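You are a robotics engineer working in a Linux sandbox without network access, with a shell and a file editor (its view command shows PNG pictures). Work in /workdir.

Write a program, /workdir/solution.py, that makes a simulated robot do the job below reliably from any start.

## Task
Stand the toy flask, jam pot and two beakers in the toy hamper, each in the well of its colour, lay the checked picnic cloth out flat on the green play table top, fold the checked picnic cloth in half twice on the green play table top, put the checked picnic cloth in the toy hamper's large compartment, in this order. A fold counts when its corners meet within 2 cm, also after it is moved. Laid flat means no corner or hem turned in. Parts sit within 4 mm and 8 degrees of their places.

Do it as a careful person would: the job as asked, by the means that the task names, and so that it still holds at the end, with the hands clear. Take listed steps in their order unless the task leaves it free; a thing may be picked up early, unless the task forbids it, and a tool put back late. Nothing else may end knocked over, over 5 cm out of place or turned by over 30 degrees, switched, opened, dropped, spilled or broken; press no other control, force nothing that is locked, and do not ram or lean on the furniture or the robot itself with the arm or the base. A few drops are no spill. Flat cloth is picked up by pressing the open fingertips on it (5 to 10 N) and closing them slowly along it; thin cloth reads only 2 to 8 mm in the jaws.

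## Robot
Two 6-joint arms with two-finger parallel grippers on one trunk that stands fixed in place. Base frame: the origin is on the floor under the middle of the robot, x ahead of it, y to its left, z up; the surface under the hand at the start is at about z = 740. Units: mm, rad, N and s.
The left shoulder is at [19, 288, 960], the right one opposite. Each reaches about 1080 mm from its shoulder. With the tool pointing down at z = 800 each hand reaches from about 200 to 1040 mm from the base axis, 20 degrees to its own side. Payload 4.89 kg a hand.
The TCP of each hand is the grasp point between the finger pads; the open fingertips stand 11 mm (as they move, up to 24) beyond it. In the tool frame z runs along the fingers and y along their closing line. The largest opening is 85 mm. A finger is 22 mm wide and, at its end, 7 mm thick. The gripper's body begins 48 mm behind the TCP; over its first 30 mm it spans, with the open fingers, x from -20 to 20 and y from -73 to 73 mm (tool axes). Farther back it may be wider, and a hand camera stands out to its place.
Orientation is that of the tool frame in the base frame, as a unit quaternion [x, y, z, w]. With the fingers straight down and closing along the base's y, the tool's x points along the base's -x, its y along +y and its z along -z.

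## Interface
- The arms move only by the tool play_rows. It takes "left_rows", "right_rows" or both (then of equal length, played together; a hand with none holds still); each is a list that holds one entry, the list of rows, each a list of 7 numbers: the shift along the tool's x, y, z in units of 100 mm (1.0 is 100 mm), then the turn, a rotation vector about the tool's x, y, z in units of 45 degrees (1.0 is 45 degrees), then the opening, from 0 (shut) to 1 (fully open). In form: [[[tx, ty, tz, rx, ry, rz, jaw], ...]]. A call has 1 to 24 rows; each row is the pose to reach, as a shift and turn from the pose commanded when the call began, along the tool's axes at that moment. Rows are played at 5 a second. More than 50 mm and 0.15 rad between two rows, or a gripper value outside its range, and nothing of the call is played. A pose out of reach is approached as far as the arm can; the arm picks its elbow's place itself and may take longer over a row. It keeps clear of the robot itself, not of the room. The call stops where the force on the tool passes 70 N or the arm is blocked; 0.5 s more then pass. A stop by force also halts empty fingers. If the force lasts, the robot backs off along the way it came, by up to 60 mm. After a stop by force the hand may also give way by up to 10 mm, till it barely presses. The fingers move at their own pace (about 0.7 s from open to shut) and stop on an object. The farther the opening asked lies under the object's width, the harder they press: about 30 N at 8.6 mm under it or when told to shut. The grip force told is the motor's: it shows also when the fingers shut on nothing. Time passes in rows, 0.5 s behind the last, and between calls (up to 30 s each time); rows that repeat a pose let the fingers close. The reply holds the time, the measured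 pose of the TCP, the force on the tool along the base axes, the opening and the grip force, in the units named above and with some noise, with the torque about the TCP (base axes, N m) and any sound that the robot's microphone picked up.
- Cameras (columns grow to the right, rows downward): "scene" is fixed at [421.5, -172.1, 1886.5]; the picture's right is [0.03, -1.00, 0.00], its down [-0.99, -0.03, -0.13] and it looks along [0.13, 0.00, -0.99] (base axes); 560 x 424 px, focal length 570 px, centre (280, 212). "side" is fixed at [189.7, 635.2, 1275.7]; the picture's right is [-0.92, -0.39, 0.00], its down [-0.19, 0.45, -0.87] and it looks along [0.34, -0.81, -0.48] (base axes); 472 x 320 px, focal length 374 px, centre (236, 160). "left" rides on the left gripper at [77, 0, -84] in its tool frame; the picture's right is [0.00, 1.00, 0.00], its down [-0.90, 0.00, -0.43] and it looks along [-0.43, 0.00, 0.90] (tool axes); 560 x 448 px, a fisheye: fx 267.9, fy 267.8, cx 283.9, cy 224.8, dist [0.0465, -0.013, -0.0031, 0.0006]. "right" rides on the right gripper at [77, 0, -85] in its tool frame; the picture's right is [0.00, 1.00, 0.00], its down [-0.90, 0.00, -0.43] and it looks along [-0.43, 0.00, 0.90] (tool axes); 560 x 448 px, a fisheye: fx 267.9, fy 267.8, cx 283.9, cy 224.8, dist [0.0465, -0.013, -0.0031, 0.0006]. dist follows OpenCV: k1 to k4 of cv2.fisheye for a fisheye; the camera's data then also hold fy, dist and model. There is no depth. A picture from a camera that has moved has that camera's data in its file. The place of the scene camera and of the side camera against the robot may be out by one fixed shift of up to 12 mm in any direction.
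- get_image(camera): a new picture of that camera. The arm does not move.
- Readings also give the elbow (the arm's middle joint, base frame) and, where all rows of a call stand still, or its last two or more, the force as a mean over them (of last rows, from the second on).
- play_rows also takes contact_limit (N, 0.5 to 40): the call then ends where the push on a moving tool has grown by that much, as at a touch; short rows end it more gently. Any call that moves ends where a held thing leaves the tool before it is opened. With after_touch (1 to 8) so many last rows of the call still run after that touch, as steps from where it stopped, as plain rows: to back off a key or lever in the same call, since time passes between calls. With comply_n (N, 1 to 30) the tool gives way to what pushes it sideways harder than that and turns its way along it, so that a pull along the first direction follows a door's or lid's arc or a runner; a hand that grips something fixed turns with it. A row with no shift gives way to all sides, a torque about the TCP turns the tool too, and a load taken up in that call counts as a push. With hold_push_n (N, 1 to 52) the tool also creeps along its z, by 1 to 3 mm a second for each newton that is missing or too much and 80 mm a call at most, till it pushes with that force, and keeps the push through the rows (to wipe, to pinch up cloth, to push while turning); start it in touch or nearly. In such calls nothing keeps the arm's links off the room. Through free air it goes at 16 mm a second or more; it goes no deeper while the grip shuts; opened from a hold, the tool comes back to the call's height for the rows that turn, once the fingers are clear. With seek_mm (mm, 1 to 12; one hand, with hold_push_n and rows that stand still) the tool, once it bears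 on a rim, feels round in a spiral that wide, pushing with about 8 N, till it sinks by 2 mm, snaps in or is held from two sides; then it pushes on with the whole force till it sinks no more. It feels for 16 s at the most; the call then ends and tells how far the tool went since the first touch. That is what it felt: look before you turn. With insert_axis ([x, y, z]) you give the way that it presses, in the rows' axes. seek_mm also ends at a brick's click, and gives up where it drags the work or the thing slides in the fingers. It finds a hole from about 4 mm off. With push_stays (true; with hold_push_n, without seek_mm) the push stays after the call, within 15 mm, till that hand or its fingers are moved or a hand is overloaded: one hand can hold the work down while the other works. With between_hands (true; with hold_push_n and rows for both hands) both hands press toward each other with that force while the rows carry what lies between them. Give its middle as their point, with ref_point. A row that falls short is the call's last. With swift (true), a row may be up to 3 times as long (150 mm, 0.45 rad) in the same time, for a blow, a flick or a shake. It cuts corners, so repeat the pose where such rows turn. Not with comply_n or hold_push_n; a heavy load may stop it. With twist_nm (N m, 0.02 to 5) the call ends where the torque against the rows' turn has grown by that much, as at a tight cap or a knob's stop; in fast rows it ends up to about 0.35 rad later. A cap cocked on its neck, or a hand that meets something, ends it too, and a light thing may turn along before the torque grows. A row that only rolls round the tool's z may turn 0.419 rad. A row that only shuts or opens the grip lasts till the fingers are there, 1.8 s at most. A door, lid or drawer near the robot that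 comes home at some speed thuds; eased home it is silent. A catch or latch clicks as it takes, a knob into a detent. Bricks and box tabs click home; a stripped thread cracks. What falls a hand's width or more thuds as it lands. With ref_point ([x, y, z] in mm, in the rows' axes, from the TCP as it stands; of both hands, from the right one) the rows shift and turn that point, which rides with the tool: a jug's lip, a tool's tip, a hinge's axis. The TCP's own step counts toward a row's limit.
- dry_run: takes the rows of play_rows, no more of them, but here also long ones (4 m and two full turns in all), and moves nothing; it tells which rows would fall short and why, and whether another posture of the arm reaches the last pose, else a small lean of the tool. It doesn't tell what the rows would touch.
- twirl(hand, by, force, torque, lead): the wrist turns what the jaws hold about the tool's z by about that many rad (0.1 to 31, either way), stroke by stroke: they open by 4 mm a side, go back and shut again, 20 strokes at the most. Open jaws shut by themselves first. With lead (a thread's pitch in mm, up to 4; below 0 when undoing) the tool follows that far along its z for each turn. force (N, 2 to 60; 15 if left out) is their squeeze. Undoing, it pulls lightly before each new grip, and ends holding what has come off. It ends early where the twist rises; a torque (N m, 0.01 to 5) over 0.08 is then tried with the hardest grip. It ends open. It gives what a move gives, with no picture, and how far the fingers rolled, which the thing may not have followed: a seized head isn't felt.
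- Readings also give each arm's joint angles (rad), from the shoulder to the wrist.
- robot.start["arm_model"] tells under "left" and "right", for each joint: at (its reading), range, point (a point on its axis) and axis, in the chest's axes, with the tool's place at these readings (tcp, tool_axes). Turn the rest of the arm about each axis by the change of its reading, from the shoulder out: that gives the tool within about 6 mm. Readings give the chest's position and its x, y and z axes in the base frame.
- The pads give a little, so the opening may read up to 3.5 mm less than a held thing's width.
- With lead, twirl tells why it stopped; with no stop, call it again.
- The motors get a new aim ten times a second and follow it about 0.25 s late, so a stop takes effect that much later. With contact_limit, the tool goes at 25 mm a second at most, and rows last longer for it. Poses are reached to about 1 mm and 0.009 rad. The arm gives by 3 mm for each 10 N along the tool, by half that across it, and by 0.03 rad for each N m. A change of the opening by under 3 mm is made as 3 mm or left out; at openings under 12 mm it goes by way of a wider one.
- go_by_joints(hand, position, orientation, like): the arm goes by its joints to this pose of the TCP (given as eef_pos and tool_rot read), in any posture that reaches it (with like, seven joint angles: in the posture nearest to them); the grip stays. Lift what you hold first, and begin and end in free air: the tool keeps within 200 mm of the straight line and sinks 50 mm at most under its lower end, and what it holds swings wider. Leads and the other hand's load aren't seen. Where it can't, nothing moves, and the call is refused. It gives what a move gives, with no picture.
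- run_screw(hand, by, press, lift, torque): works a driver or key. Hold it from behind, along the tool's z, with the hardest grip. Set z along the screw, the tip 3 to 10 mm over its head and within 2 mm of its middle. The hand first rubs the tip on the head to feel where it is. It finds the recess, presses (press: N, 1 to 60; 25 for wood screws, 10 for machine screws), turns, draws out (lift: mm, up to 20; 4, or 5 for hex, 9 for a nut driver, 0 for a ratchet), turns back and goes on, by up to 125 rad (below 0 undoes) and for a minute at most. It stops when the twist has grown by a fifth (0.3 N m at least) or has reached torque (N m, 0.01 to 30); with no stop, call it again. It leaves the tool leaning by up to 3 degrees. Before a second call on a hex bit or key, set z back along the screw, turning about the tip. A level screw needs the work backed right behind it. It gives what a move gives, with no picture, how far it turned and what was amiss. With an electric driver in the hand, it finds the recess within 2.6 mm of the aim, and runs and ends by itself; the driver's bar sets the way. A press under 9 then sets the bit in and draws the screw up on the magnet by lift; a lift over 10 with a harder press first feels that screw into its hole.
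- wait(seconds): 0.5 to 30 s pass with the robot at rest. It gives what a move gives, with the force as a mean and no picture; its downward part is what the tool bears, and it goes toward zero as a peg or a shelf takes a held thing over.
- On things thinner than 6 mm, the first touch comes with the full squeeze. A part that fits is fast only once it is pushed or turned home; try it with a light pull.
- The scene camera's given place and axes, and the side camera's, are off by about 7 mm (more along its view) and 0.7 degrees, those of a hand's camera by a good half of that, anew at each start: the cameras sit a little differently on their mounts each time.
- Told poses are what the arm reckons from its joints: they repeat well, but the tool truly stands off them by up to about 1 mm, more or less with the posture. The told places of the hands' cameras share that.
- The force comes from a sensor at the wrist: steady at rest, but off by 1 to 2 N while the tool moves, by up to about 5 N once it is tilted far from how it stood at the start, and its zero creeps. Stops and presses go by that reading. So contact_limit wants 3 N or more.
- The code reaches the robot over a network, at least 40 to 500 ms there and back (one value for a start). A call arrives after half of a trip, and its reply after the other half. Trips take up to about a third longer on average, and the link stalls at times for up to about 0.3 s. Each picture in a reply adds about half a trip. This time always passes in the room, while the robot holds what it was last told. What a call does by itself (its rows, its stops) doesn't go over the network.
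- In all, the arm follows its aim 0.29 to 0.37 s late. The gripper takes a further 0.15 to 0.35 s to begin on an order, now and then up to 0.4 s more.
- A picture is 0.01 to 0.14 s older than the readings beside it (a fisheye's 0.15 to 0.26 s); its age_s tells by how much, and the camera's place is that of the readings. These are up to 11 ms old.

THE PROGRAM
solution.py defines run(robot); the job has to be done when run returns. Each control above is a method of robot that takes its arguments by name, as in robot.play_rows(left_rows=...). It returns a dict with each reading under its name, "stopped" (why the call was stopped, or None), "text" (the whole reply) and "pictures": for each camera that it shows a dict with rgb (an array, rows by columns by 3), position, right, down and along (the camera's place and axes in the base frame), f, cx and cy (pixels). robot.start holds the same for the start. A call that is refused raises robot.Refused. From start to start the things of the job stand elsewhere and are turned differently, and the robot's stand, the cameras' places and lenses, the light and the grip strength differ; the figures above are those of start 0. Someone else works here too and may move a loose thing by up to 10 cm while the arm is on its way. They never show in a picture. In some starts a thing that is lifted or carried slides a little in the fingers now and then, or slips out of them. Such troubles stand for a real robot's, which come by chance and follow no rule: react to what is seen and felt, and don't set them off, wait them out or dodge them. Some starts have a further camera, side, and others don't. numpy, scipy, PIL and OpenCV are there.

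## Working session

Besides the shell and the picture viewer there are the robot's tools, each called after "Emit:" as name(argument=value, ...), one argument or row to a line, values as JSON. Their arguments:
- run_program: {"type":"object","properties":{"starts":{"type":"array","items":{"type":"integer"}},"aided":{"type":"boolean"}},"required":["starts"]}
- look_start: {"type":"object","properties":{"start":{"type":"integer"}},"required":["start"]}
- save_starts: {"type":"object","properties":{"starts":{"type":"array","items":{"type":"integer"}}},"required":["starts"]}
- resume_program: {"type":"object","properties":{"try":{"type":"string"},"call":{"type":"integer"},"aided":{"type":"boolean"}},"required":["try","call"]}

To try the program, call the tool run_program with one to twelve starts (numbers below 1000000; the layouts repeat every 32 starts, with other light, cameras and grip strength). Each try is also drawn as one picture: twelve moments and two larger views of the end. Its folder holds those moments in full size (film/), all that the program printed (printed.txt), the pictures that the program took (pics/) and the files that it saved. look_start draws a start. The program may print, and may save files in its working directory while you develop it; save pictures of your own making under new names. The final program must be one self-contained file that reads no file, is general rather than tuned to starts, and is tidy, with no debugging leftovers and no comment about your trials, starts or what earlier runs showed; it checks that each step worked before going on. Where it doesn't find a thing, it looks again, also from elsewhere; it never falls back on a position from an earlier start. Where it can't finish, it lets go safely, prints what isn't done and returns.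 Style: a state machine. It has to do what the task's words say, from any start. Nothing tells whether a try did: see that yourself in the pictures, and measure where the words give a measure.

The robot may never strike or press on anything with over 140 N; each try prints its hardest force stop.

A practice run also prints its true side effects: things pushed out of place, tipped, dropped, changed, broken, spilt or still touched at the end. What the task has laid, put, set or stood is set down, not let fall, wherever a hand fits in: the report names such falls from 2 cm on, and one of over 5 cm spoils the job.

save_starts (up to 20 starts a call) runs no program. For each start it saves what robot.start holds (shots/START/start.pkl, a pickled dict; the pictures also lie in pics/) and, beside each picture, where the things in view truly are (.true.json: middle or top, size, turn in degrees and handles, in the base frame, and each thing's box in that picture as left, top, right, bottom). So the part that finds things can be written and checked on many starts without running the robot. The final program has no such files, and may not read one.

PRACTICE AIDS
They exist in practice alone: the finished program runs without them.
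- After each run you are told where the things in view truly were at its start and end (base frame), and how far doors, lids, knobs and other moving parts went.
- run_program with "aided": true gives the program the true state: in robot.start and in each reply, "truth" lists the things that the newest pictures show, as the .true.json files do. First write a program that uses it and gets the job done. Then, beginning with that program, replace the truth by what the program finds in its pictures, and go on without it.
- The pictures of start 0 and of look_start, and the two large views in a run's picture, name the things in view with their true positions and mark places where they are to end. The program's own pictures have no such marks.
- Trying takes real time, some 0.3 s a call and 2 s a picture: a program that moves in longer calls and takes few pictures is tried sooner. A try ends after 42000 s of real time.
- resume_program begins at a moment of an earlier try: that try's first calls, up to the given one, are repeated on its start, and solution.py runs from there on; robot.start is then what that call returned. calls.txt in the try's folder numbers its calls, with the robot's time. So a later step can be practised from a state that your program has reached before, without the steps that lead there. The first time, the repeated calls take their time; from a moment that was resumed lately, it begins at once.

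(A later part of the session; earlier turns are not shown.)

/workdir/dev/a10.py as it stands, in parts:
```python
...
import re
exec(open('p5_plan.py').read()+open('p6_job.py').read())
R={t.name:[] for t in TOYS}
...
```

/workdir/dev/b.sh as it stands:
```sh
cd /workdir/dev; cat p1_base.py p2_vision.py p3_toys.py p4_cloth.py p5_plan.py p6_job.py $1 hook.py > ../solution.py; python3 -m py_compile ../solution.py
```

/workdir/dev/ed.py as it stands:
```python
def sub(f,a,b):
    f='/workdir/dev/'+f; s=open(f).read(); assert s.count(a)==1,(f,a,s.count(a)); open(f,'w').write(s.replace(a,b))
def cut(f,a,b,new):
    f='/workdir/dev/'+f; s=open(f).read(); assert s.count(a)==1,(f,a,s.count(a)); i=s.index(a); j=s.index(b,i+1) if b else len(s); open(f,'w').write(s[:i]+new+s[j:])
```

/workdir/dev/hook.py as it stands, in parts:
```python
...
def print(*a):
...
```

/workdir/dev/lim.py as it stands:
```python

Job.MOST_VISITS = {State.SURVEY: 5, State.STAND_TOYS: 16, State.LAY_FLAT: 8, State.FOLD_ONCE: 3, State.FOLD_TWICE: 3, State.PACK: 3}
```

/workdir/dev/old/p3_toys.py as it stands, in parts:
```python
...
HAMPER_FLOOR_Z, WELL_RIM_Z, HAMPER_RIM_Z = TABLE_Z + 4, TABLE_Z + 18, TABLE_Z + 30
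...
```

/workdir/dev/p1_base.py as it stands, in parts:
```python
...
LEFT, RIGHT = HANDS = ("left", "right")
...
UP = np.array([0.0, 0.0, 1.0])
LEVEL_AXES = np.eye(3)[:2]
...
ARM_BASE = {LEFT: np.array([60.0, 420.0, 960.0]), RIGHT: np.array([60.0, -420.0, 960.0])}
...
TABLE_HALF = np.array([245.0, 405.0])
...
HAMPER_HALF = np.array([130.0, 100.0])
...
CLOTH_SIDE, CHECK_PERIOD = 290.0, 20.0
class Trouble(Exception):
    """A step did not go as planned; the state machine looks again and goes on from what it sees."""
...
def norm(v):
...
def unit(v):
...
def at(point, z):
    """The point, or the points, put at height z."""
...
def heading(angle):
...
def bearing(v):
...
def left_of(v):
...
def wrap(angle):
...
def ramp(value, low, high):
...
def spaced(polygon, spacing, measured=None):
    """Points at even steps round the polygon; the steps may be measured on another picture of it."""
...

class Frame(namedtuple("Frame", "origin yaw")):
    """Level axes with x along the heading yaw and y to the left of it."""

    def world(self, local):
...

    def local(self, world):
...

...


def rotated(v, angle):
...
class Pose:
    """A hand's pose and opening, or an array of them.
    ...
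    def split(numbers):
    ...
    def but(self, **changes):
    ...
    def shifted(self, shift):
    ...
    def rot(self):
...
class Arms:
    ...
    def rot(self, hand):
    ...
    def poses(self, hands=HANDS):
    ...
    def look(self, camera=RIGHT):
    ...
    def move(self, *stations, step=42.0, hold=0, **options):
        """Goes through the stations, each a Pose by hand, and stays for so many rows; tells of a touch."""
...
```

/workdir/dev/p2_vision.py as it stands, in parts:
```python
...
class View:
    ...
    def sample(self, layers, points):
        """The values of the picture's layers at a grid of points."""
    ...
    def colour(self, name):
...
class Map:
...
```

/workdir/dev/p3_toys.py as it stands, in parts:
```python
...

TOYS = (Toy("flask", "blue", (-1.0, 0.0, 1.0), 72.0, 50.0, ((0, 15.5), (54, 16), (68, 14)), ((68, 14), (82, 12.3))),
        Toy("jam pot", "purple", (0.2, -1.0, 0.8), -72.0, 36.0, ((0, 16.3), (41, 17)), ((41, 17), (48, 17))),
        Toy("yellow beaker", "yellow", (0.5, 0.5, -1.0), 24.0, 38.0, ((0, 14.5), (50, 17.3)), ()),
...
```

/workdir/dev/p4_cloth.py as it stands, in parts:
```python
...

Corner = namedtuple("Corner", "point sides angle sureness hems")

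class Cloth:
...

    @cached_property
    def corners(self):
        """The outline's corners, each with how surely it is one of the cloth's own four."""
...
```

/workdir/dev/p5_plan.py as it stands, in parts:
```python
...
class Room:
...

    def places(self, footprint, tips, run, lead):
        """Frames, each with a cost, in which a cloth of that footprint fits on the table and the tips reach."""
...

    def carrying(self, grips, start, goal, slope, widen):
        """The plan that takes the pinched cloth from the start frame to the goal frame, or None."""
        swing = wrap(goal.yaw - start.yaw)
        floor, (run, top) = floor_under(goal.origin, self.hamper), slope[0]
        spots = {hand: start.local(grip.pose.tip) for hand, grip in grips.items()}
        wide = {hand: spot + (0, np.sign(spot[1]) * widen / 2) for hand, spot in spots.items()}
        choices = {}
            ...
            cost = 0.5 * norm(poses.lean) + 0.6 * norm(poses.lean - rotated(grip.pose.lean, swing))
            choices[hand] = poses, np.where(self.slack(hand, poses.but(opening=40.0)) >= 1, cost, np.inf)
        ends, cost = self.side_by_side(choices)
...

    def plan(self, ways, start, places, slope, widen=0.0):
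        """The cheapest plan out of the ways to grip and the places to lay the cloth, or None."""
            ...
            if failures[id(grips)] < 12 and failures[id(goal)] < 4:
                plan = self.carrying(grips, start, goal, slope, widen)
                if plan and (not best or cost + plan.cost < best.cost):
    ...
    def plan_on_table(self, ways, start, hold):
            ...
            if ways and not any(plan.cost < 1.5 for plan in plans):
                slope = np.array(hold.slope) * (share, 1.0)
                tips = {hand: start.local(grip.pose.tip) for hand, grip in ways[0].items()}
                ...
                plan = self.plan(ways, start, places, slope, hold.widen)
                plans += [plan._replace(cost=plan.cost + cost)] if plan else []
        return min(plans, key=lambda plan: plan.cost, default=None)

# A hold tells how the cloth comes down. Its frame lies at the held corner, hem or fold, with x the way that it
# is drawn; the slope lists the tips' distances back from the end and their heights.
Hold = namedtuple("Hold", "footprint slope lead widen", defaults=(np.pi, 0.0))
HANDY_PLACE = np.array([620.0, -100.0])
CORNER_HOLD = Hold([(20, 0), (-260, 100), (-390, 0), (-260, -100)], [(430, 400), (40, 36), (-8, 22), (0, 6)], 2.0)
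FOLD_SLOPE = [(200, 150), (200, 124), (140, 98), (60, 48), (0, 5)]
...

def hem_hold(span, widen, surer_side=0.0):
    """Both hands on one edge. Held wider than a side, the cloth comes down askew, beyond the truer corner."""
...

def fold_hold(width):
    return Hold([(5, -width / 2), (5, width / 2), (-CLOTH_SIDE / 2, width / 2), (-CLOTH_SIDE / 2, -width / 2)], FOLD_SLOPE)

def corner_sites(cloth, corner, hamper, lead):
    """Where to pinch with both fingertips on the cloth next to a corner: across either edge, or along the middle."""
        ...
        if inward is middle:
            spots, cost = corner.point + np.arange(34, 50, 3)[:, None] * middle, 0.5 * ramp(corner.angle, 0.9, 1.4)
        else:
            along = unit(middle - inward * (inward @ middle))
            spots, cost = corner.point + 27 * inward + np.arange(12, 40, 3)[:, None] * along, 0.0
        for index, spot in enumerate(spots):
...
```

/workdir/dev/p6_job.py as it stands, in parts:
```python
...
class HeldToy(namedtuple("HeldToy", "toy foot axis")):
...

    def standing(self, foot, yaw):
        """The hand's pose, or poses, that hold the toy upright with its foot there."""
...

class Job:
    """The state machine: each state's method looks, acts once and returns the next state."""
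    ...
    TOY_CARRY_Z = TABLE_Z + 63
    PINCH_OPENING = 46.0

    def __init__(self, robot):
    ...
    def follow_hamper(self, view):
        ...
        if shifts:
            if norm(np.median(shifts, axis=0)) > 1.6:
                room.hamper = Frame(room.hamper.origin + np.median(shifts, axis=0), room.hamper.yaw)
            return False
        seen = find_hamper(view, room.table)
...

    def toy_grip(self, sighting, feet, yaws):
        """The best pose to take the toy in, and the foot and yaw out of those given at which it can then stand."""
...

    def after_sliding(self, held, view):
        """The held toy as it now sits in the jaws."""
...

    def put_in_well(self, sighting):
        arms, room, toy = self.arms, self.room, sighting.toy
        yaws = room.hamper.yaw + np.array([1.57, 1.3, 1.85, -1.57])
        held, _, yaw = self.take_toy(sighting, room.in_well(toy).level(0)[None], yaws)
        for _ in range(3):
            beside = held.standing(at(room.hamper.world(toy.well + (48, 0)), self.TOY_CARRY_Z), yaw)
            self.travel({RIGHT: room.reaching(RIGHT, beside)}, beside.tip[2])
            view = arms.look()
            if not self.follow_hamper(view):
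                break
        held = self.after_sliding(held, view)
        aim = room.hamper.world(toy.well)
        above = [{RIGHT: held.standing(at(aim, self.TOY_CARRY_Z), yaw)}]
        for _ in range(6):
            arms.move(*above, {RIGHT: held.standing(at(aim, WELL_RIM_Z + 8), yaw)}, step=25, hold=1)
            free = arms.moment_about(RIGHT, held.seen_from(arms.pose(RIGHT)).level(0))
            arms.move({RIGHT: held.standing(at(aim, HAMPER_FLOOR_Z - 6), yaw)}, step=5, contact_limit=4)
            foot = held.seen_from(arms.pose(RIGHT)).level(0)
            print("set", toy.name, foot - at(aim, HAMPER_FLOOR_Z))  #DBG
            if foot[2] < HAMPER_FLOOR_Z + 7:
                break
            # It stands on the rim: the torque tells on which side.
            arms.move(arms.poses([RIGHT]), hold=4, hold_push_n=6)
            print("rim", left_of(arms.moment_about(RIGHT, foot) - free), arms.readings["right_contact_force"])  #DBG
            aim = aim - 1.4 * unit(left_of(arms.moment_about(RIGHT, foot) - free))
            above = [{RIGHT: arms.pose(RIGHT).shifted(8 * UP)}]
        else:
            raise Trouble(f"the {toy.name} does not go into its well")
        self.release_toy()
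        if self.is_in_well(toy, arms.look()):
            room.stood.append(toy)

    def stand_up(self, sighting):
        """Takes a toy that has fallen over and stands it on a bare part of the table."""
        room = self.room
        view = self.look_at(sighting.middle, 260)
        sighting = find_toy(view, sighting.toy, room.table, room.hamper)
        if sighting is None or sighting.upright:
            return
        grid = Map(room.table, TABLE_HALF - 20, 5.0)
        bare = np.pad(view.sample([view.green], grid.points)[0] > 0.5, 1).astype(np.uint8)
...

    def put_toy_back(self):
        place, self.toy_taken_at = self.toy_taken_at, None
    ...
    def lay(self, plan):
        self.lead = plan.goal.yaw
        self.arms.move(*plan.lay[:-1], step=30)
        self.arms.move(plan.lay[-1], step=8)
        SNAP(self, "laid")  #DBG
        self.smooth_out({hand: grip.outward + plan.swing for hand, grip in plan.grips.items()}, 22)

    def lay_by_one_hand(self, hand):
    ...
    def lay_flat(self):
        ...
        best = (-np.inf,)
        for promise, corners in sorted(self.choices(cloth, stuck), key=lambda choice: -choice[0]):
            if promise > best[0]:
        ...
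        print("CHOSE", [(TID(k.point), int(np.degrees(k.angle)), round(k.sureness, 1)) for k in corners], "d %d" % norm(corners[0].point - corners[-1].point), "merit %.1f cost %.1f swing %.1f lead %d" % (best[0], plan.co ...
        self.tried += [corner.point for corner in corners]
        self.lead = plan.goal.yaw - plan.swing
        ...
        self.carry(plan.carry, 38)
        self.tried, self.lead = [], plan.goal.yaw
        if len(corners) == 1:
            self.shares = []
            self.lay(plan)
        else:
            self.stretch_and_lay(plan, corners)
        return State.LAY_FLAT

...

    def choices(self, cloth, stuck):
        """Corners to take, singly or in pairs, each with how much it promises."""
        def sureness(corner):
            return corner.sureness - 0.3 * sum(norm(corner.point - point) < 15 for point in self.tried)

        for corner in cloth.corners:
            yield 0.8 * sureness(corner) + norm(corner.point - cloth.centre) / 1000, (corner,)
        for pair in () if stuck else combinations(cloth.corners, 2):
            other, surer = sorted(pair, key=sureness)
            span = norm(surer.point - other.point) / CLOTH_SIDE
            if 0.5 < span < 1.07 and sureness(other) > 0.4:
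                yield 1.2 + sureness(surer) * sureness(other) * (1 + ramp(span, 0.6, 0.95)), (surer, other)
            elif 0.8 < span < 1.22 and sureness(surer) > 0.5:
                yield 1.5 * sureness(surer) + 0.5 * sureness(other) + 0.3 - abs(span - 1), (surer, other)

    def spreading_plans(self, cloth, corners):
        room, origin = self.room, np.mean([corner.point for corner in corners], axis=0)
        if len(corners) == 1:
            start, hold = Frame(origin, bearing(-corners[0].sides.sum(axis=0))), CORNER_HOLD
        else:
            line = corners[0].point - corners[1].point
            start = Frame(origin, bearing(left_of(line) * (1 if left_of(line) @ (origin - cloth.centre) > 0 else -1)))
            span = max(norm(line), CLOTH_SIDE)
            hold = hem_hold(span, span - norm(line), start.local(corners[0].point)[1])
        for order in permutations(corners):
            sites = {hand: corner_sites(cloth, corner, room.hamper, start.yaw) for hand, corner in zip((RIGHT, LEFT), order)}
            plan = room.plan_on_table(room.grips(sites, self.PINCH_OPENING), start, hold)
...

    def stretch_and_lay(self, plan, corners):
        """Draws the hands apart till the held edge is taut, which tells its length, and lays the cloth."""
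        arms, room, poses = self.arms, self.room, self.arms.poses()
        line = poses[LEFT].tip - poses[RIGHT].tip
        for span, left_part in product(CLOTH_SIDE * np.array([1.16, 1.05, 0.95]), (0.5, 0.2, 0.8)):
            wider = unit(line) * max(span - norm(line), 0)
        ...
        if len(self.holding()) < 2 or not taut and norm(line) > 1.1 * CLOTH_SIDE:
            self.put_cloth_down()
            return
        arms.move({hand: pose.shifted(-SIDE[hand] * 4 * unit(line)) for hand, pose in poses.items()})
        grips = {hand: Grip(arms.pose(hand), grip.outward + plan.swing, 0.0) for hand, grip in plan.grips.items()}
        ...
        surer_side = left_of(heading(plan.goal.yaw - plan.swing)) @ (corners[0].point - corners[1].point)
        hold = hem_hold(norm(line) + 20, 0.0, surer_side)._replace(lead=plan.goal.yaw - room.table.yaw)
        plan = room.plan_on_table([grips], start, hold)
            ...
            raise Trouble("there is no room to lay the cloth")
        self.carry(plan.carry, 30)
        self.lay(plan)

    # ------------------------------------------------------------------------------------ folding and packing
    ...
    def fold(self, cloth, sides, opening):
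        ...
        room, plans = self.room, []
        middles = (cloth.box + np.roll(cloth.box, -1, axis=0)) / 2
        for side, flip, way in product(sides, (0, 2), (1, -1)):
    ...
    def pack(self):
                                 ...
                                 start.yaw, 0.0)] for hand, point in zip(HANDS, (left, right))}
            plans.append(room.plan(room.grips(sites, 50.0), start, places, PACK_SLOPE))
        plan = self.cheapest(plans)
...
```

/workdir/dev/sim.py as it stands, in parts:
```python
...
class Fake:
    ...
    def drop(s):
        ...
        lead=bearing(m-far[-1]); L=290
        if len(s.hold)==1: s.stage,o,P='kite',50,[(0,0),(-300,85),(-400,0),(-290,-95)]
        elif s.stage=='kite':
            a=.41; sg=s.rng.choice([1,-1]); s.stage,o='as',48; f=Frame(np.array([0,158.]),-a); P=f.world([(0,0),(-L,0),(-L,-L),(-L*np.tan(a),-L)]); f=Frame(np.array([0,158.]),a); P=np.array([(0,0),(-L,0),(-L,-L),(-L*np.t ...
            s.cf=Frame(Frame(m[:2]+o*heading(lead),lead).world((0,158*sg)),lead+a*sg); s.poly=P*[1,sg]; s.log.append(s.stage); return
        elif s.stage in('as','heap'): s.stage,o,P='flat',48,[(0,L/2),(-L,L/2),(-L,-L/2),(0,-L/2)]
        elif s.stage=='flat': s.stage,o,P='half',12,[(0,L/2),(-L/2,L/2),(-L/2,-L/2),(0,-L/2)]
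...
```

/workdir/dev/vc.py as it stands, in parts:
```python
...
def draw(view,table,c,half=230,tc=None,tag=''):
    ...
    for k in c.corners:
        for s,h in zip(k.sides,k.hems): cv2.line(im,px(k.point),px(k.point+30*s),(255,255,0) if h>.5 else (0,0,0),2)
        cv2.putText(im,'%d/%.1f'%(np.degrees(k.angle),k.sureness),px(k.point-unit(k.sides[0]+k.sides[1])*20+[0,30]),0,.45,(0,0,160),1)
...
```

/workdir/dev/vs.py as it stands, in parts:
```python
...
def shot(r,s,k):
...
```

```bash
cd /workdir/dev && python3 - <<'E'
from ed import *
# toys
sub('p3_toys.py','((0, 15.5), (54, 16), (68, 14))','((0, 16), (54, 16), (68, 14))')
sub('p3_toys.py','((0, 16.3), (41, 17))','((0, 17), (41, 17))')
sub('p6_job.py','''            if norm(np.median(shifts, axis=0)) > 1.6:
                room.hamper = Frame(room.hamper.origin + np.median(shifts, axis=0), room.hamper.yaw)
''','''            room.hamper = Frame(room.hamper.origin + np.median(shifts, axis=0), room.hamper.yaw)
''')
cut('p6_job.py','    def standing(self, foot, yaw):','class Job','''    def standing(self, foot, yaw, tilt=0.0):
        """The hand's pose, or poses, that hold the toy with its foot there, upright or tilted."""
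        lean = np.arctan2(-self.axis[0], -self.axis[2])
        pose = Pose(foot, yaw, (lean - np.sign(lean) * tilt) * heading(yaw), 2 * self.toy.radius - 5)
        return pose.shifted(-pose.rot @ self.foot)

    def lying(self, spot, top_bearing):
        """The hand's pose, or poses, that lay the toy on its side at the spot."""
        return self.standing(spot + self.toy.radius * UP, wrap(top_bearing + np.pi * (self.axis[0] > 0)), np.pi / 2)


''')
cut('p6_job.py','    def toy_grip(self','    def after_sliding','''    def toy_grip(self, sighting, purposes):
        """The best pose to take the toy in, and a function that gives the pose to put it down in once it is held.

        Each purpose gives a choice of such poses for a held toy; the first that can be served is taken.
        """
        room, toy = self.room, sighting.toy
        away = bearing(sighting.middle - ARM_BASE[RIGHT])
        turns = np.arange(-2.4, 2.5, 0.2) if sighting.upright else wrap(bearing(sighting.axis) - away + np.array([0, np.pi]))
        yaw, lean = (grid.ravel() for grid in np.meshgrid(away + turns, np.arange(-1.1, 1.11, 0.1)))
        grips = Pose(sighting.level(toy.grip_at), yaw, lean[:, None] * heading(yaw), 2 * toy.radius + 18)
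        grips = grips.shifted((10 if sighting.upright else 6) * grips.rot[..., 2])
        slack = np.minimum(room.slack(RIGHT, grips), room.slack(RIGHT, grips.shifted(70 * UP)))
        ideal = np.zeros(2) if sighting.upright else -np.pi / 4 * sighting.axis[:2]
        costs = 2 * norm(grips.lean - ideal) + 0.1 * np.abs(yaw - np.pi / 2) - ramp(slack, 0, 15)
        for places, index in product(purposes, sorted(np.flatnonzero(slack > 0), key=costs.__getitem__)[:80]):
            ends = places(HeldToy.of(sighting, grips[index]))
            free = np.minimum(room.slack(RIGHT, ends.shifted(4 * UP)), room.slack(RIGHT, ends.shifted(60 * UP))) > 0
            if free.any():
                return grips[index], lambda held: places(held)[tuple(np.argwhere(free)[0])]
        raise Trouble(f"the {toy.name} can't be reached")

    def take_toy(self, sighting, *purposes):
        """Takes the toy, looking again from above it and once more before the jaws shut."""
        arms, toy = self.arms, sighting.toy
        for _ in range(3):
            grip, place = self.toy_grip(sighting, purposes)
            self.travel({RIGHT: grip.shifted(UP * (toy.height - toy.grip_at + 35))})
            seen, sighting = sighting, find_toy(arms.look(), toy, self.room.table, self.room.hamper)
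            if sighting is None or sighting.upright != seen.upright:
                raise Trouble(f"the {toy.name} is not where it was")
            if norm(sighting.level(0) - seen.level(0)) < 5:
                break
        grip = grip.shifted(sighting.middle - seen.middle)
        touched = arms.move({RIGHT: grip.but(tip=at(grip.tip, arms.pose(RIGHT).tip[2] - 10))}, {RIGHT: grip}, contact_limit=6)
        view = arms.look()
        seen = sighting.fitted(view, LEVEL_AXES)
        print("take", toy.name, "lean %.1f" % norm(grip.lean), seen.middle - sighting.middle, round(seen.likeness(view, view.colour(toy.colour)), 2))  #DBG
        if touched or norm(seen.middle - sighting.middle) > 4 or seen.likeness(view, view.colour(toy.colour)) < 0.5:
            raise Trouble(f"the {toy.name} is not between the jaws")
        self.toy_taken_at = grip.but(opening=2 * toy.radius - 5)
        arms.move({RIGHT: self.toy_taken_at}, hold=2)
        if abs(arms.width(RIGHT) - 2 * toy.radius) > 3.8:
            raise Trouble(f"the jaws did not shut on the {toy.name}")
        return HeldToy.of(seen.fitted(arms.look(), LEVEL_AXES), arms.pose(RIGHT)), place

''')
cut('p6_job.py','    def put_in_well','    def put_toy_back','''    def put_in_well(self, sighting):
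        arms, room, toy = self.arms, self.room, sighting.toy
        yaws = room.hamper.yaw + np.array([1.57, 1.3, 1.85, -1.57])
        held, place = self.take_toy(sighting, lambda held: held.standing(room.in_well(toy).level(0), yaws))
        above, rim = (self.TOY_CARRY_Z - HAMPER_FLOOR_Z) * UP, (WELL_RIM_Z + 5 - HAMPER_FLOOR_Z) * UP
        for _ in range(3):
            beside = place(held).shifted(above + at(48 * heading(room.hamper.yaw), 0))
            self.travel({RIGHT: room.reaching(RIGHT, beside)}, beside.tip[2])
            view = arms.look()
            if not self.follow_hamper(view):
                break
        seated = place(self.after_sliding(held, view))
        arms.move({RIGHT: seated.shifted(above)}, {RIGHT: seated.shifted(rim + 4 * UP)}, step=25)
        for offset in self.AIMS_AT_A_WELL:
            aim = seated.shifted(at(offset, 0))
            arms.move({RIGHT: aim.shifted(rim)}, {}, {RIGHT: aim.shifted(-6 * UP)}, step=5, contact_limit=4)
            print("set", toy.name, arms.pose(RIGHT).tip - seated.tip)  #DBG
            if arms.pose(RIGHT).tip[2] < seated.tip[2] + 7:
                break
            arms.move({RIGHT: aim.shifted(rim)})
        else:
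            raise Trouble(f"the {toy.name} does not go into its well")
        self.release_toy()
        if self.is_in_well(toy, arms.look()):
            room.stood.append(toy)

    def stand_up(self, sighting):
        """Stands a fallen toy on a bare part of the table; where that is out of reach, first lays it more handily."""
        room = self.room
        view = self.look_at(sighting.middle, 260)
        sighting = find_toy(view, sighting.toy, room.table, room.hamper)
        if sighting is None or sighting.upright:
            return
        grid = Map(room.table, TABLE_HALF - 20, 5.0)
        bare = np.pad(view.sample([view.green], grid.points)[0] > 0.5, 1).astype(np.uint8)
        spots = grid.points[::5, ::5][cv2.distanceTransform(bare, cv2.DIST_L2, 3)[1:-1:5, 1:-1:5] * grid.pitch > 55]
        spots = spots[np.argsort(norm(spots - sighting.middle) + norm(spots[:, :2] - HANDY_PLACE))[:12], None]
        yaws = np.array([0.0, 0.6, -0.6, 1.2, -1.2, 1.8, -1.8, 2.4, -2.4])
        homeward = bearing(ARM_BASE[RIGHT] - sighting.middle) + yaws[:5]
        held, place = self.take_toy(sighting, lambda held: held.standing(spots, yaws), lambda held: held.lying(spots, homeward))
        self.travel({RIGHT: place(held).shifted(25 * UP)})
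        self.toy_taken_at = place(self.after_sliding(held, self.arms.look()))
        self.put_toy_back()

''')
sub('p6_job.py','''    PINCH_OPENING = 46.0
''','''    AIMS_AT_A_WELL = np.vstack([np.zeros(2), 1.3 * heading(np.arange(5) * 0.8 * np.pi), 2.6 * heading(np.arange(9) * 2.8)])
    PINCH_OPENING = 46.0
''')
# cloth
sub('p4_cloth.py','"point sides angle sureness hems"','"index point sides angle sureness"')
cut('p4_cloth.py','''    @cached_property
    def corners''','''    @cached_property
    def box''','''    def corner_at(self, index):
        """The outline's corner at that point, with how surely it is one of the cloth's own four."""
        runs = [self.outline[(index + way * np.arange(5, 40)) % len(self.outline)] for way in (-1, 1)]
        sides = np.array([unit(np.polyfit(np.arange(len(run)), run, 1)[0]) for run in runs])
        angle = np.arccos(np.clip(sides[0] @ sides[1], -1, 1))
        point = self.outline[index]
        if 0.6 < angle < 2.2:
            sharp = crossing([run.mean(axis=0) for run in runs], sides)
            point = sharp if norm(sharp - point) < 7 else point
        hems = np.mean([self.hem_likeness(run, side) for run, side in zip(runs, sides)])
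        return Corner(index, point, sides, angle, ramp(abs(angle - np.pi / 2), 0.5, 0.2) * ramp(hems, 0.0, 0.65))

    @cached_property
    def corners(self):
        outline = self.outline
        bend = wrap(bearing(np.roll(outline, -22, axis=0) - outline) - bearing(outline - np.roll(outline, 22, axis=0)))
        bend = np.mean([np.roll(bend, shift) for shift in range(-3, 4)], axis=0)
        corners = []
        while bend.max() > 0.5:
            corners.append(self.corner_at(int(bend.argmax())))
            bend[(corners[-1].index + np.arange(-24, 25)) % len(bend)] = 0
        return corners

    def hem_between(self, one, other):
        """How surely the outline from one corner on to the other is a straight hem."""
        run = np.roll(self.outline, -one.index, axis=0)[:(other.index - one.index) % len(self.outline)]
        straight = ramp(np.abs((run - one.point) @ left_of(unit(other.point - one.point))).max(), 50, 22)
        if not straight:
            return 0.0
        hems = [self.hem_likeness(part, part[-1] - part[0]) for part in np.array_split(run, 7)[1:-1]]
        return straight * ramp(np.mean(hems), -0.1, 0.6)

    def shoulders(self):
        """The outline's length, and its widest point on either side of that line with the farther end and the width."""
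        points = self.outline[::4]
        lengths = norm(points[:, None] - points)
        ends = [self.corner_at(4 * index) for index in np.unravel_index(lengths.argmax(), lengths.shape)]
        beside = (self.outline - ends[0].point) @ left_of(unit(ends[1].point - ends[0].point))
        apex = max(ends, key=lambda end: norm(end.point - self.centre))
        away = np.abs(norm(self.outline - apex.point) - 1.07 * CLOTH_SIDE)
        widest = [int(np.argmax(way * beside - 0.5 * away)) for way in (1, -1)]
        return lengths.max(), [(apex, self.corner_at(index), abs(beside[index])) for index in widest]

''')
cut('p6_job.py','    def choices(self','    def spreading_plans','''    def choices(self, cloth, stuck):
        """Corners to take, singly or in pairs with the truer one first, each choice with how much it promises.

        Hung by one corner, a heap comes down as a kite with its side corners tucked under. Hung by its apex and a
        shoulder, the kite comes down with a whole hem showing, and hung by the ends of that hem it comes down flat.
        """
        for corner in cloth.corners:
            yield 0.6 * corner.sureness + norm(corner.point - cloth.centre) / 600, (corner,)
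        if stuck:
            return
        length, shoulders = cloth.shoulders()
        for apex, shoulder, width in shoulders:
            yield ramp(length / CLOTH_SIDE, 1.0, 1.17) * (1.3 + width / 200), (apex, shoulder)
        for pair in permutations(cloth.corners, 2):
            other, surer = sorted(pair, key=lambda corner: corner.sureness)
            span = norm(surer.point - other.point) / CLOTH_SIDE
            if 0.55 < span < 1.1:
                trust = 1.2 + surer.sureness + 0.8 * other.sureness
                yield cloth.hem_between(*pair) * ramp(span, 0.35, 0.9) * trust, (surer, other)

    def staleness(self, corners):
        """How often the same choice has just been made."""
        return sum(len(points) == len(corners) and all(norm(points - corner.point).min() < 45 for corner in corners)
                   for points in self.tried)

''')
sub('p6_job.py','''        for promise, corners in sorted(self.choices(cloth, stuck), key=lambda choice: -choice[0]):''','''        choices = [(promise - 0.6 * self.staleness(corners), corners) for promise, corners in self.choices(cloth, stuck)]
        for promise, corners in sorted(choices, key=lambda choice: -choice[0]):''')
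sub('p6_job.py','''self.tried += [corner.point for corner in corners]''','''self.tried.append(np.array([corner.point for corner in corners]))''')
sub('p6_job.py','''        self.tried, self.lead = [], plan.goal.yaw
''','''        self.lead = plan.goal.yaw
''')
sub('p6_job.py','''        self.smooth_out({hand: grip.outward + plan.swing for hand, grip in plan.grips.items()}, 22)
''','''        outward = {hand: grip.outward + plan.swing for hand, grip in plan.grips.items()}
        self.tried = [np.array([plan.lay[-1][hand].tip[:2] + 60 * heading(way) for hand, way in outward.items()])]
        self.cloth_place = plan.goal.world((-CLOTH_SIDE / 2, 0))
        self.smooth_out(outward, 27)
''')
cut('p5_plan.py','def hem_hold','def fold_hold','''def hem_hold(span, widen, surer_side):
    """Both hands on one edge. Unless they are a side's length apart, some cloth lies beyond the less sure corner."""
    skew = np.arccos(min(CLOTH_SIDE / span, 1.0))
    beyond = 0.8 * (CLOTH_SIDE * (np.cos(skew) + np.sin(skew)) - span)
    left, right = (span / 2 + (beyond if way * surer_side < 0 else 0.0) for way in (1, -1))
    front, back = 30, 30 - CLOTH_SIDE * np.cos(skew)
    slope = [(310, 290), (300, 245), (160, 125), *LANDING]
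    return Hold([(front, -span / 2), (front, span / 2), (back, left), (back, -right)], slope, widen=widen)


''')
sub('p5_plan.py','''CORNER_HOLD = Hold([(20, 0), (-260, 100), (-390, 0), (-260, -100)], [(430, 400), (40, 36), (-8, 22), (0, 6)], 2.0)''',
'''LANDING = [(30, 38), (-14, 32), (0, 6)]
CORNER_HOLD = Hold([(20, 0), (-260, 100), (-390, 0), (-260, -100)], [(410, 380), *LANDING], 2.0)''')
sub('p5_plan.py','corner.point + 27 * inward','corner.point + INSET * inward')
sub('p5_plan.py','np.arange(34, 50, 3)','np.arange(INSET + 8, INSET + 24, 3)')
sub('p5_plan.py','HANDY_PLACE = ','INSET = 40.0\nHANDY_PLACE = ')
E
python3 a10.py | head -4
cat > ch.py <<'E'
# show choices for saved pictures: python3 ch.py run:start:idx,...
from ld import *
exec(open('p5_plan.py').read()+open('p6_job.py').read())
for a in sys.argv[1:]:
    r,s,ks=a.split(':')
    for k in ks.split(','):
        v,h,table,sh=shot(r,s,int(k)); c=Cloth(v,table,h); T=np.array(tcl(sh).get('own_corners',np.zeros((4,3))))[:,:2]
        def nm(p): d=norm(T-p); return str(d.argmin()) if d.min()<22 else '%d+%d'%(d.argmin(),d.min())
        C=sorted(Job.choices(None,c,False),key=lambda x:-x[0])[:4]
        print(s,k,'%.2f'%c.share,' | '.join('%.1f %s d%d'%(p,','.join(nm(x.point) for x in cs),norm(cs[0].point-cs[-1].point)) for p,cs in C))
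E
python3 ch.py 14:4:24,27,30,33,36 14:5:26,28,32,34,37,40,42 14:30:24,27 14:12:24,27 14:0:24 14:2:24 14:3:24 14:8:24 14:9:24 14:20:24 14:24:27
```

```text
flask [ 0.3 -0.5  0.3 -0.5  0.3 -0.3 -0.1] [0.5 0.4 0.5 0.4 0.6 0.7 0.2]
jam pot [ 0.4 -0.9  0.4 -1.   0.4 -1.  -0. ] [0.3 0.5 0.4 0.6 0.5 0.9 0.5]
yellow beaker [ 0.2  0.4  0.2  0.4  0.2  0.  -0.2] [0.5 0.5 0.5 0.7 0.7 0.8 0.6]
pink beaker [ 0.1  0.1  0.   0.4  0.1  0.1 -0.7] [0.5 0.8 0.6 1.1 0.5 1.9 1.6]
4 24 0.24 0.8 3 d0 | 0.7 1 d0 | 0.7 3,0+40 d179 | 0.6 3,2+97 d184
4 27 0.36 1.7 0,3 d240 | 1.4 0,1 d211 | 0.9 0,1+29 d180 | 0.8 0 d0
4 30 0.69 2.8 1,0+25 d264 | 2.3 3+27,0+24 d272 | 2.0 3+27,2+57 d220 | 1.5 1,2+58 d213
4 33 0.96 2.9 2,1 d279 | 2.8 2,3 d289 | 2.7 0,1 d253 | 2.7 0,3 d283
4 36 0.97 2.7 0,3 d283 | 2.6 0,1 d266 | 2.4 2,3 d263 | 2.3 1,2 d304
5 26 0.22 0.8 1 d0 | 0.3 3 d0 | 0.3 0+42 d0 | 0.1 2+85 d0
5 28 0.51 1.8 1,2+123 d261 | 1.6 1,3+92 d308 | 1.0 3,2+121 d172 | 0.9 3 d0
5 32 0.58 1.9 3,2+68 d284 | 1.6 3,1+115 d310 | 0.9 1,2+65 d183 | 0.9 3 d0
5 34 0.34 2.4 0,3+39 d266 | 1.7 0,3 d228 | 0.8 0 d0 | 0.6 3+39,0 d265
5 37 0.61 2.2 1,0 d259 | 2.0 3+28,0 d250 | 1.8 3+28,0 d250 | 1.6 3+28,2+98 d235
5 40 0.45 1.7 1,3+97 d292 | 1.6 1,3+77 d299 | 1.3 1,3+77 d299 | 0.9 3 d0
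5 42 0.50 1.7 1,3+89 d298 | 1.6 1,3+77 d300 | 0.6 1+24 d0 | 0.5 1 d0
30 24 0.23 0.5 3+28 d0 | 0.5 3 d0 | 0.5 2+92 d0 | 0.3 3+28,0+36 d178
30 27 0.58 2.1 0,3+34 d252 | 1.9 0,3 d242 | 1.5 0,1+37 d209 | 1.3 0,3+31 d249
12 24 0.23 0.7 3 d0 | 0.6 1 d0 | 0.3 3+77 d0 | 0.1 1+43 d0
12 27 0.41 1.5 3,1+37 d256 | 0.8 3 d0 | 0.8 0+25 d0 | 0.4 0+25,1+37 d199
0 24 0.24 0.8 1 d0 | 0.6 3+27,0+45 d196 | 0.5 3+27 d0 | 0.5 3,0+45 d213
2 24 0.22 0.8 1 d0 | 0.4 2+103 d0 | 0.4 3+50 d0 | 0.4 2+103,3 d175
3 24 0.24 0.8 3 d0 | 0.6 3,2+98 d175 | 0.4 2+98 d0 | 0.3 3,0+35 d159
8 24 0.26 0.7 1 d0 | 0.6 3 d0 | 0.5 0+36 d0 | 0.4 0+36,3+42 d201
9 24 0.27 0.7 3+35 d0 | 0.5 1 d0 | 0.5 1,3+74 d235 | 0.2 3+74,0+68 d196
20 24 0.19 0.7 1 d0 | 0.5 2+65,3 d164 | 0.4 0+53 d0 | 0.3 3,0 d184
24 27 0.23 0.7 1 d0 | 0.5 3+25 d0 | 0.5 3+51 d0 | 0.2 0+45 d0
```

```bash
cd /workdir/dev && python3 - <<'E'
from ed import *
sub('p6_job.py','''            room.hamper = Frame(room.hamper.origin + np.median(shifts, axis=0), room.hamper.yaw)
''','''            shift = np.median(shifts, axis=0)
            room.hamper = Frame(room.hamper.origin + shift * ramp(norm(shift), 0.0, 2.0), room.hamper.yaw)
''')
sub('p6_job.py','yield 0.6 * corner.sureness','yield 0.15 + 0.6 * corner.sureness')
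sub('vc.py','for s,h in zip(k.sides,k.hems): cv2.line(im,px(k.point),px(k.point+30*s),(255,255,0) if h>.5 else (0,0,0),2)','cv2.circle(im,px(k.point),2,(0,0,0),-1)')
sub('sim.py',"'kite',50,","'kite',70,"); sub('sim.py',"'as',48;","'as',65;"); sub('sim.py',"'flat',48,","'flat',70,")
E
cd .. && sh dev/b.sh lim.py && (python3 dev/sim.py 15 14 12 > /tmp/o1.txt 2>&1 & python3 dev/sim.py -l 1 7 4 > /tmp/o2.txt 2>&1; wait); cat /tmp/o1.txt /tmp/o2.txt | cut -c1-420
```

```text
15 [850  33] kite as flat half quarter kite as flat 422s cpu61 [-5.  9.] costs 1.0@119 1.9@-180 2.6@90 4.3@0 3.0@-180 0.7@119 1.9@-180 2.6@90 ['5. 140.] [ 740.  -101.4  746.     0.3   -0.    -0.    48. ] [ 749.5 -410.1  746.    -1.5   -0.     0.    48. ]', '5. 138.] [ 740.  -101.3  746.     0.1    0.    -0.    48. ] [ 753.4 -409.3  746.    -1.5   -0.     0.    48. ]']
14 [ 650 -167] kite as flat half quarter kite as flat 426s cpu51 [-10.  16.] costs 1.2@119 2.0@-180 2.2@0 6.1@0 1.9@-180 0.9@150 2.2@-180 3.5@0 ['3. 137.] [ 533.9 -299.7  746.     0.3   -0.    -0.    42. ] [ 545.4 -604.7  746.    -1.5    0.     0.    42. ]', '9. 140.] [ 532.9 -296.5  746.     0.3   -0.    -0.    48. ] [ 542.  -604.9  746.    -1.5    0.     0.    48. ]']
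12 [700 -17] kite as flat half quarter kite as flat 401s cpu42 [-1. 38.] costs 0.7@135 1.2@-180 1.3@90 0.5@-180 1.3@90 0.7@119 1.1@-180 1.3@90 []
1 [750  33] kite as kite as kite kite as flat 494s cpu58 [-3.  4.] costs 0.8@119 1.1@-180 3.0@75 1.1@-180 3.0@75 0.7@119 1.1@-180 1.2@90 ['[117 p39 237s] While trying to lay the cloth out flat: there is no room to stretch the cloth', '[144 p41 334s] While trying to lay the cloth out flat: there is no room to stretch the cloth']
7 [800  83] kite as flat half quarter packed 339s cpu41 [-4.  8.] costs 0.8@106 1.2@-179 3.5@91 0.4@-179 1.2@-179 0.0@179 ['GHT [ -4. 201.] [690.7 -51.8 746.    0.3  -0.    0.   48. ] [ 706.  -360.6  746.     1.6   -0.    -0.    48. ]']
4 [800  83] kite as flat half quarter packed 349s cpu43 [-9. 16.] costs 0.8@119 1.2@-180 3.7@90 0.4@-180 1.2@-180 0.0@179 ['GHT [ -3. 137.] [690.9 -49.9 746.    0.3  -0.   -0.   42. ] [ 702.8 -354.5  746.    -1.5    0.    -0.    42. ]', 'GHT [ -9. 140.] [689.9 -46.7 746.    0.3  -0.   -0.   48. ] [ 699.4 -354.7  746.    -1.5    0.    -0.    48. ]']
```

```bash
cd /workdir/dev && python3 - <<'E'
from ed import *
cut('p5_plan.py','    def places(self','    def carrying','''    def places(self, hold, tips):
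        """Frames, each with a cost, in which the cloth fits on the table and the tips reach, now and next time."""
        origins = Map(self.table, TABLE_HALF, 12.0).points[..., :2].reshape(-1, 1, 2)
        border, places = np.vstack([spaced(np.array(hold.footprint), 30.0), hold.footprint]), []
        for yaw in self.table.yaw + np.radians(np.arange(-180, 180, 15)):
            points = origins + rotated(border, yaw)
            crowding = np.maximum(self.table.beyond(TABLE_HALF - 30, points), -self.hamper.beyond(HAMPER_HALF + 45, points))
            cost = (np.maximum(crowding.max(axis=1), 0) / 24) ** 3 + 0.25 * abs(wrap(yaw - hold.lead))
            cost += norm(points.mean(axis=1) - HANDY_PLACE) / 500
            cost += 2 * ramp(norm(origins + rotated(hold.next_grips, yaw) - ARM_BASE[LEFT][:2]).min(axis=1), 930, 1030)
            for (hand, tip), back in product(tips.items(), (0, hold.slope[0][0])):
                spots = origins[:, 0] + rotated(tip - (back, 0), yaw)
                distance, (x, y) = norm(spots - ARM_BASE[hand][:2]), self.table.local(spots).T
                cost += 0.3 * ramp(distance, 950, 1090) if back else ramp(distance, 900, 1050)
                cost[(distance > (1090 if back else 1040)) | (x > TABLE_HALF[0] - 45) | (y < 70 - TABLE_HALF[1])] = np.inf
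            for _ in range(3):
                best = cost.argmin()
                places.append((cost[best], Frame(origins[best, 0], yaw)))
                cost[norm(origins[:, 0] - origins[best]) < 20] = np.inf
        return [place for place in places if place[0] < 6]

''')
sub('p5_plan.py','def carrying(self, grips, start, goal, slope, widen):','def carrying(self, grips, start, goal, hold):')
sub('p5_plan.py','''        swing = wrap(goal.yaw - start.yaw)
        floor, (run''','''        swing, slope = wrap(goal.yaw - start.yaw), hold.slope
        floor, (run''')
sub('p5_plan.py','''wide = {hand: spot + (0, np.sign(spot[1]) * widen / 2) for hand, spot in spots.items()}''','''wide = {hand: hold.widened(spot) for hand, spot in spots.items()}''')
sub('p5_plan.py','''            choices[hand] = poses, np.where(self.slack(hand, poses.but(opening=40.0)) >= 1, cost, np.inf)''',
'''            opened = poses.but(opening=44.0).shifted(at(hold.stroke * heading(grip.outward + swing), 0))
            choices[hand] = poses, np.where(np.minimum(self.slack(hand, poses), self.slack(hand, opened)) >= 1, cost, np.inf)''')
sub('p5_plan.py','def plan(self, ways, start, places, slope, widen=0.0):','def plan(self, ways, start, places, hold):')
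sub('p5_plan.py','self.carrying(grips, start, goal, slope, widen)','self.carrying(grips, start, goal, hold)')
cut('p5_plan.py','                slope = np.array(hold.slope) * (share, 1.0)','                plans += [plan._replace','''                shorter = hold._replace(slope=np.array(hold.slope) * (share, 1.0))
                tips = {hand: hold.widened(start.local(grip.pose.tip)) for hand, grip in ways[0].items()}
                plan = self.plan(ways, start, self.places(shorter, tips), shorter)
''')
cut('p5_plan.py','# A hold tells how','def corner_sites','''class Hold(namedtuple("Hold", "slope stroke footprint next_grips lead widen", defaults=((), [(0, 0)], np.pi, 0.0))):
    """How held cloth comes down, in a frame at the held corner, hem or fold with x the way that it is drawn.

    The slope lists the tips' distances back from the end and their heights. The hands move apart by widen
    before it, and outward by the stroke as they open. The lead is the heading that suits best.
    """

    def widened(self, tip):
        return tip + (0, np.sign(tip[1]) * self.widen / 2)


INSET = 40.0
HANDY_PLACE = np.array([620.0, -100.0])
LANDING = [(30, 38), (-14, 32), (0, 6)]
CORNER_HOLD = Hold([(410, 380), *LANDING], 27, [(20, 0), (-260, 100), (-390, 0), (-260, -100)], [(-45, 0)], 2.0)
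PACK_HOLD = Hold([(120, 168), (120, 104), (84, 78), (36, 40), (0, 7)], 0)


def hem_hold(span, widen, surer_side):
    """Both hands on one edge. Unless they are a side's length apart, some cloth lies beyond the less sure corner."""
    skew = np.arccos(min(CLOTH_SIDE / span, 1.0))
    beyond = 0.8 * (CLOTH_SIDE * (np.cos(skew) + np.sin(skew)) - span)
    left, right = (span / 2 + (beyond if way * surer_side < 0 else 0.0) for way in (1, -1))
    front, back = 30, 30 - CLOTH_SIDE * np.cos(skew)
    footprint = np.array([(front, -span / 2), (front, span / 2), (back, left), (back, -right)])
    return Hold([(310, 290), (300, 245), (160, 125), *LANDING], 27, footprint, side_middles(footprint), widen=widen)


def fold_hold(width):
    footprint = np.array([(5, -width / 2), (5, width / 2), (-CLOTH_SIDE / 2, width / 2), (-CLOTH_SIDE / 2, -width / 2)])
    next_grips = side_middles(footprint)[::2] if width > 0.75 * CLOTH_SIDE else footprint[:2] - (30, 0)
    return Hold([(200, 150), (200, 124), (140, 98), (60, 48), (0, 5)], 0, footprint, next_grips)


''')
sub('p1_base.py','''class Frame(''','''def side_middles(polygon):
    return (polygon + np.roll(polygon, -1, axis=0)) / 2


class Frame(''')
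sub('p6_job.py','middles = (cloth.box + np.roll(cloth.box, -1, axis=0)) / 2','middles = side_middles(cloth.box)')
sub('p6_job.py','places, PACK_SLOPE','places, PACK_HOLD')
sub('p6_job.py','lead=plan.goal.yaw - room.table.yaw','lead=plan.goal.yaw')
sub('p6_job.py','''        if len(corners) == 1:
            self.shares = []
            self.lay(plan)
        else:
            self.stretch_and_lay(plan, corners)
''','''        if len(corners) == 1:
            self.shares = []
        elif norm(corners[0].point - corners[1].point) < 0.97 * CLOTH_SIDE or corners[1].sureness < 0.5:
            plan = self.stretch(plan, corners)
        self.lay(plan)
''')
sub('p6_job.py','''    def stretch_and_lay(self, plan, corners):
        """Draws the hands apart till the held edge is taut, which tells its length, and lays the cloth."""''','''    def stretch(self, plan, corners):
        """Draws the hands apart till the held edge is taut, which tells its length, and plans anew how to lay it."""''')
sub('p6_job.py','np.array([1.16, 1.05, 0.95])','np.array([1.16, 1.05, 0.95, 0.85])')
sub('p6_job.py','''            self.put_cloth_down()
            return
''','''            raise Trouble("the hands do not hold one edge of the cloth")
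''')
sub('p6_job.py','''        self.carry(plan.carry, 30)
        self.lay(plan)
''','''        self.carry(plan.carry, 30)
        return plan
''')
sub('p6_job.py','self.smooth_out(outward, 27)','self.smooth_out(outward, CORNER_HOLD.stroke)')
E
cd .. && sh dev/b.sh lim.py && (python3 dev/sim.py 15 14 12 > /tmp/o1.txt 2>&1 & python3 dev/sim.py 1 7 24 > /tmp/o2.txt 2>&1; wait); cat /tmp/o1.txt /tmp/o2.txt | cut -c1-420
```

```text
15 [850  33] kite as flat half quarter kite as flat 402s cpu58 [ 1. 33.] costs 1.0@119 1.9@-180 2.5@90 4.3@0 2.7@-180 0.7@119 1.9@-180 2.5@90 []
14 [ 650 -167] kite as flat half quarter kite as flat 398s cpu34 [ 1. 39.] costs 1.2@119 2.1@-180 3.1@0 4.0@0 2.3@-180 0.9@150 2.1@-180 3.5@0 []
12 [700 -17] kite as flat half quarter kite as flat 382s cpu23 [ 1. 18.] costs 0.7@135 1.2@-180 1.6@90 0.5@-180 1.3@90 0.7@119 1.1@-180 1.6@90 []
1 [750  33] kite as flat half quarter kite as flat 398s cpu39 [ 1. 11.] costs 0.8@119 1.1@-180 1.6@90 2.7@59 1.0@-180 0.6@119 1.1@-180 1.6@90 []
7 [800  83] kite as flat half quarter packed 311s cpu33 [ 1. 10.] costs 1.0@120 1.2@-179 3.7@91 0.4@-179 1.2@-179 0.0@179 []
24 [ 500 -117] kite as flat half quarter packed 298s cpu22 [ 1. 17.] costs 0.9@150 1.1@-180 2.3@0 0.7@-180 1.5@-180 0.0@179 []
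```

```bash
cd /workdir; (python3 dev/sim.py -v 15 > /tmp/o1.txt 2>&1 & python3 dev/sim.py -v 12 > /tmp/o2.txt 2>&1; python3 dev/sim.py -v 14 > /tmp/o3.txt 2>&1; wait); for i in 1 2 3; do grep -E "SEE|CHOSE|plan|While" /tmp/o$i.txt | sed -n 5,12p | cut -c1-140; echo; done
```

```text
[81 p26 167s] SEE  share 0.79 True [294. 291. 294. 291.] unev 113.6
[81 p26 167s] CHOSE [('?', 89, 1.0), ('?', 112, 0.2)] d 278 merit 1.7 cost 2.5 swing 1.2 lead 90 out [0, 1] of [('?', 0.1), ('?', 1.0), ('?'
[95 p27 212s] SEE  share 1.06 True [304. 291. 305. 291.] unev 13.9
[95 p27 212s] CHOSE [('?', 88, 1.0), ('?', 89, 1.0)] d 291 merit 1.9 cost 4.3 swing 0.1 lead 0 out [1, 44] of [('?', 0.0), ('?', 0.0), ('?',
[104 p28 250s] SEE  share 0.52 True [291. 147. 291. 148.] unev 2.7
[104 p28 250s] CHOSE [('?', 92, 1.0), ('?', 89, 1.0)] d 290 merit 2.3 cost 2.7 swing -0.0 lead -180 out [1, 0] of [('?', 1.0), ('?', 1.0), (
[114 p30 286s] SEE  share 0.26 True [147. 146. 147. 145.] unev 2.2
[114 p30 286s] CHOSE [('?', 88, 1.0)] d 0 merit 0.7 cost 0.7 swing -0.2 lead 119 out [-45] of [('?', 1.0), ('?', 1.0), ('?', 1.0), ('?', 1.0

[80 p26 158s] SEE  share 0.80 True [294. 293. 294. 293.] unev 115.7
[80 p26 158s] CHOSE [('?', 98, 1.0), ('?', 90, 1.0)] d 286 merit 2.6 cost 1.6 swing 1.2 lead 90 out [0, 0] of [('?', 0.0), ('?', 1.0), ('?',
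[90 p27 198s] SEE  share 1.02 True [292. 292. 292. 291.] unev 3.0
[90 p27 198s] plan cost 0.5 swing -0.0 lead -180 [ 551. -311.] yaws [-1.5, -1.5] end leans [0.0, 0.0]
[98 p29 225s] SEE  share 0.54 True [292. 143. 291. 165.] unev 14.0
[98 p29 225s] CHOSE [('?', 88, 1.0), ('?', 91, 1.0)] d 290 merit 2.7 cost 1.3 swing 1.5 lead 90 out [0, -1] of [('?', 0.0), ('?', 0.0), ('?'
[108 p30 265s] SEE  share 0.26 True [145. 147. 146. 147.] unev 1.9
[108 p30 265s] CHOSE [('?', 90, 1.0)] d 0 merit 0.8 cost 0.7 swing -0.2 lead 119 out [-44] of [('?', 1.0), ('?', 1.0), ('?', 1.0), ('?', 1.0

[81 p26 161s] SEE  share 0.80 True [294. 292. 294. 292.] unev 114.6
[81 p26 161s] CHOSE [('?', 95, 1.0), ('?', 89, 1.0)] d 288 merit 2.2 cost 3.1 swing -0.4 lead 0 out [0, 0] of [('?', 0.1), ('?', 1.0), ('?',
[90 p27 199s] SEE  share 1.03 True [306. 292. 285. 291.] unev 14.7
[90 p27 199s] CHOSE [('?', 89, 1.0), ('?', 99, 1.0)] d 291 merit 2.0 cost 4.0 swing -1.4 lead 0 out [-1, 48] of [('?', 0.0), ('?', 0.0), ('?
[100 p28 239s] SEE  share 0.52 True [148. 291. 147. 292.] unev 2.0
[100 p28 239s] CHOSE [('?', 88, 1.0), ('?', 89, 1.0)] d 292 merit 2.4 cost 2.3 swing 0.0 lead -180 out [1, 0] of [('?', 1.0), ('?', 1.0), ('
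[110 p30 277s] SEE  share 0.26 True [145. 148. 146. 147.] unev 1.9
[110 p30 277s] CHOSE [('?', 90, 1.0)] d 0 merit 0.7 cost 0.9 swing 0.2 lead 150 out [-44] of [('?', 1.0), ('?', 1.0), ('?', 1.0), ('?', 1.0)
```

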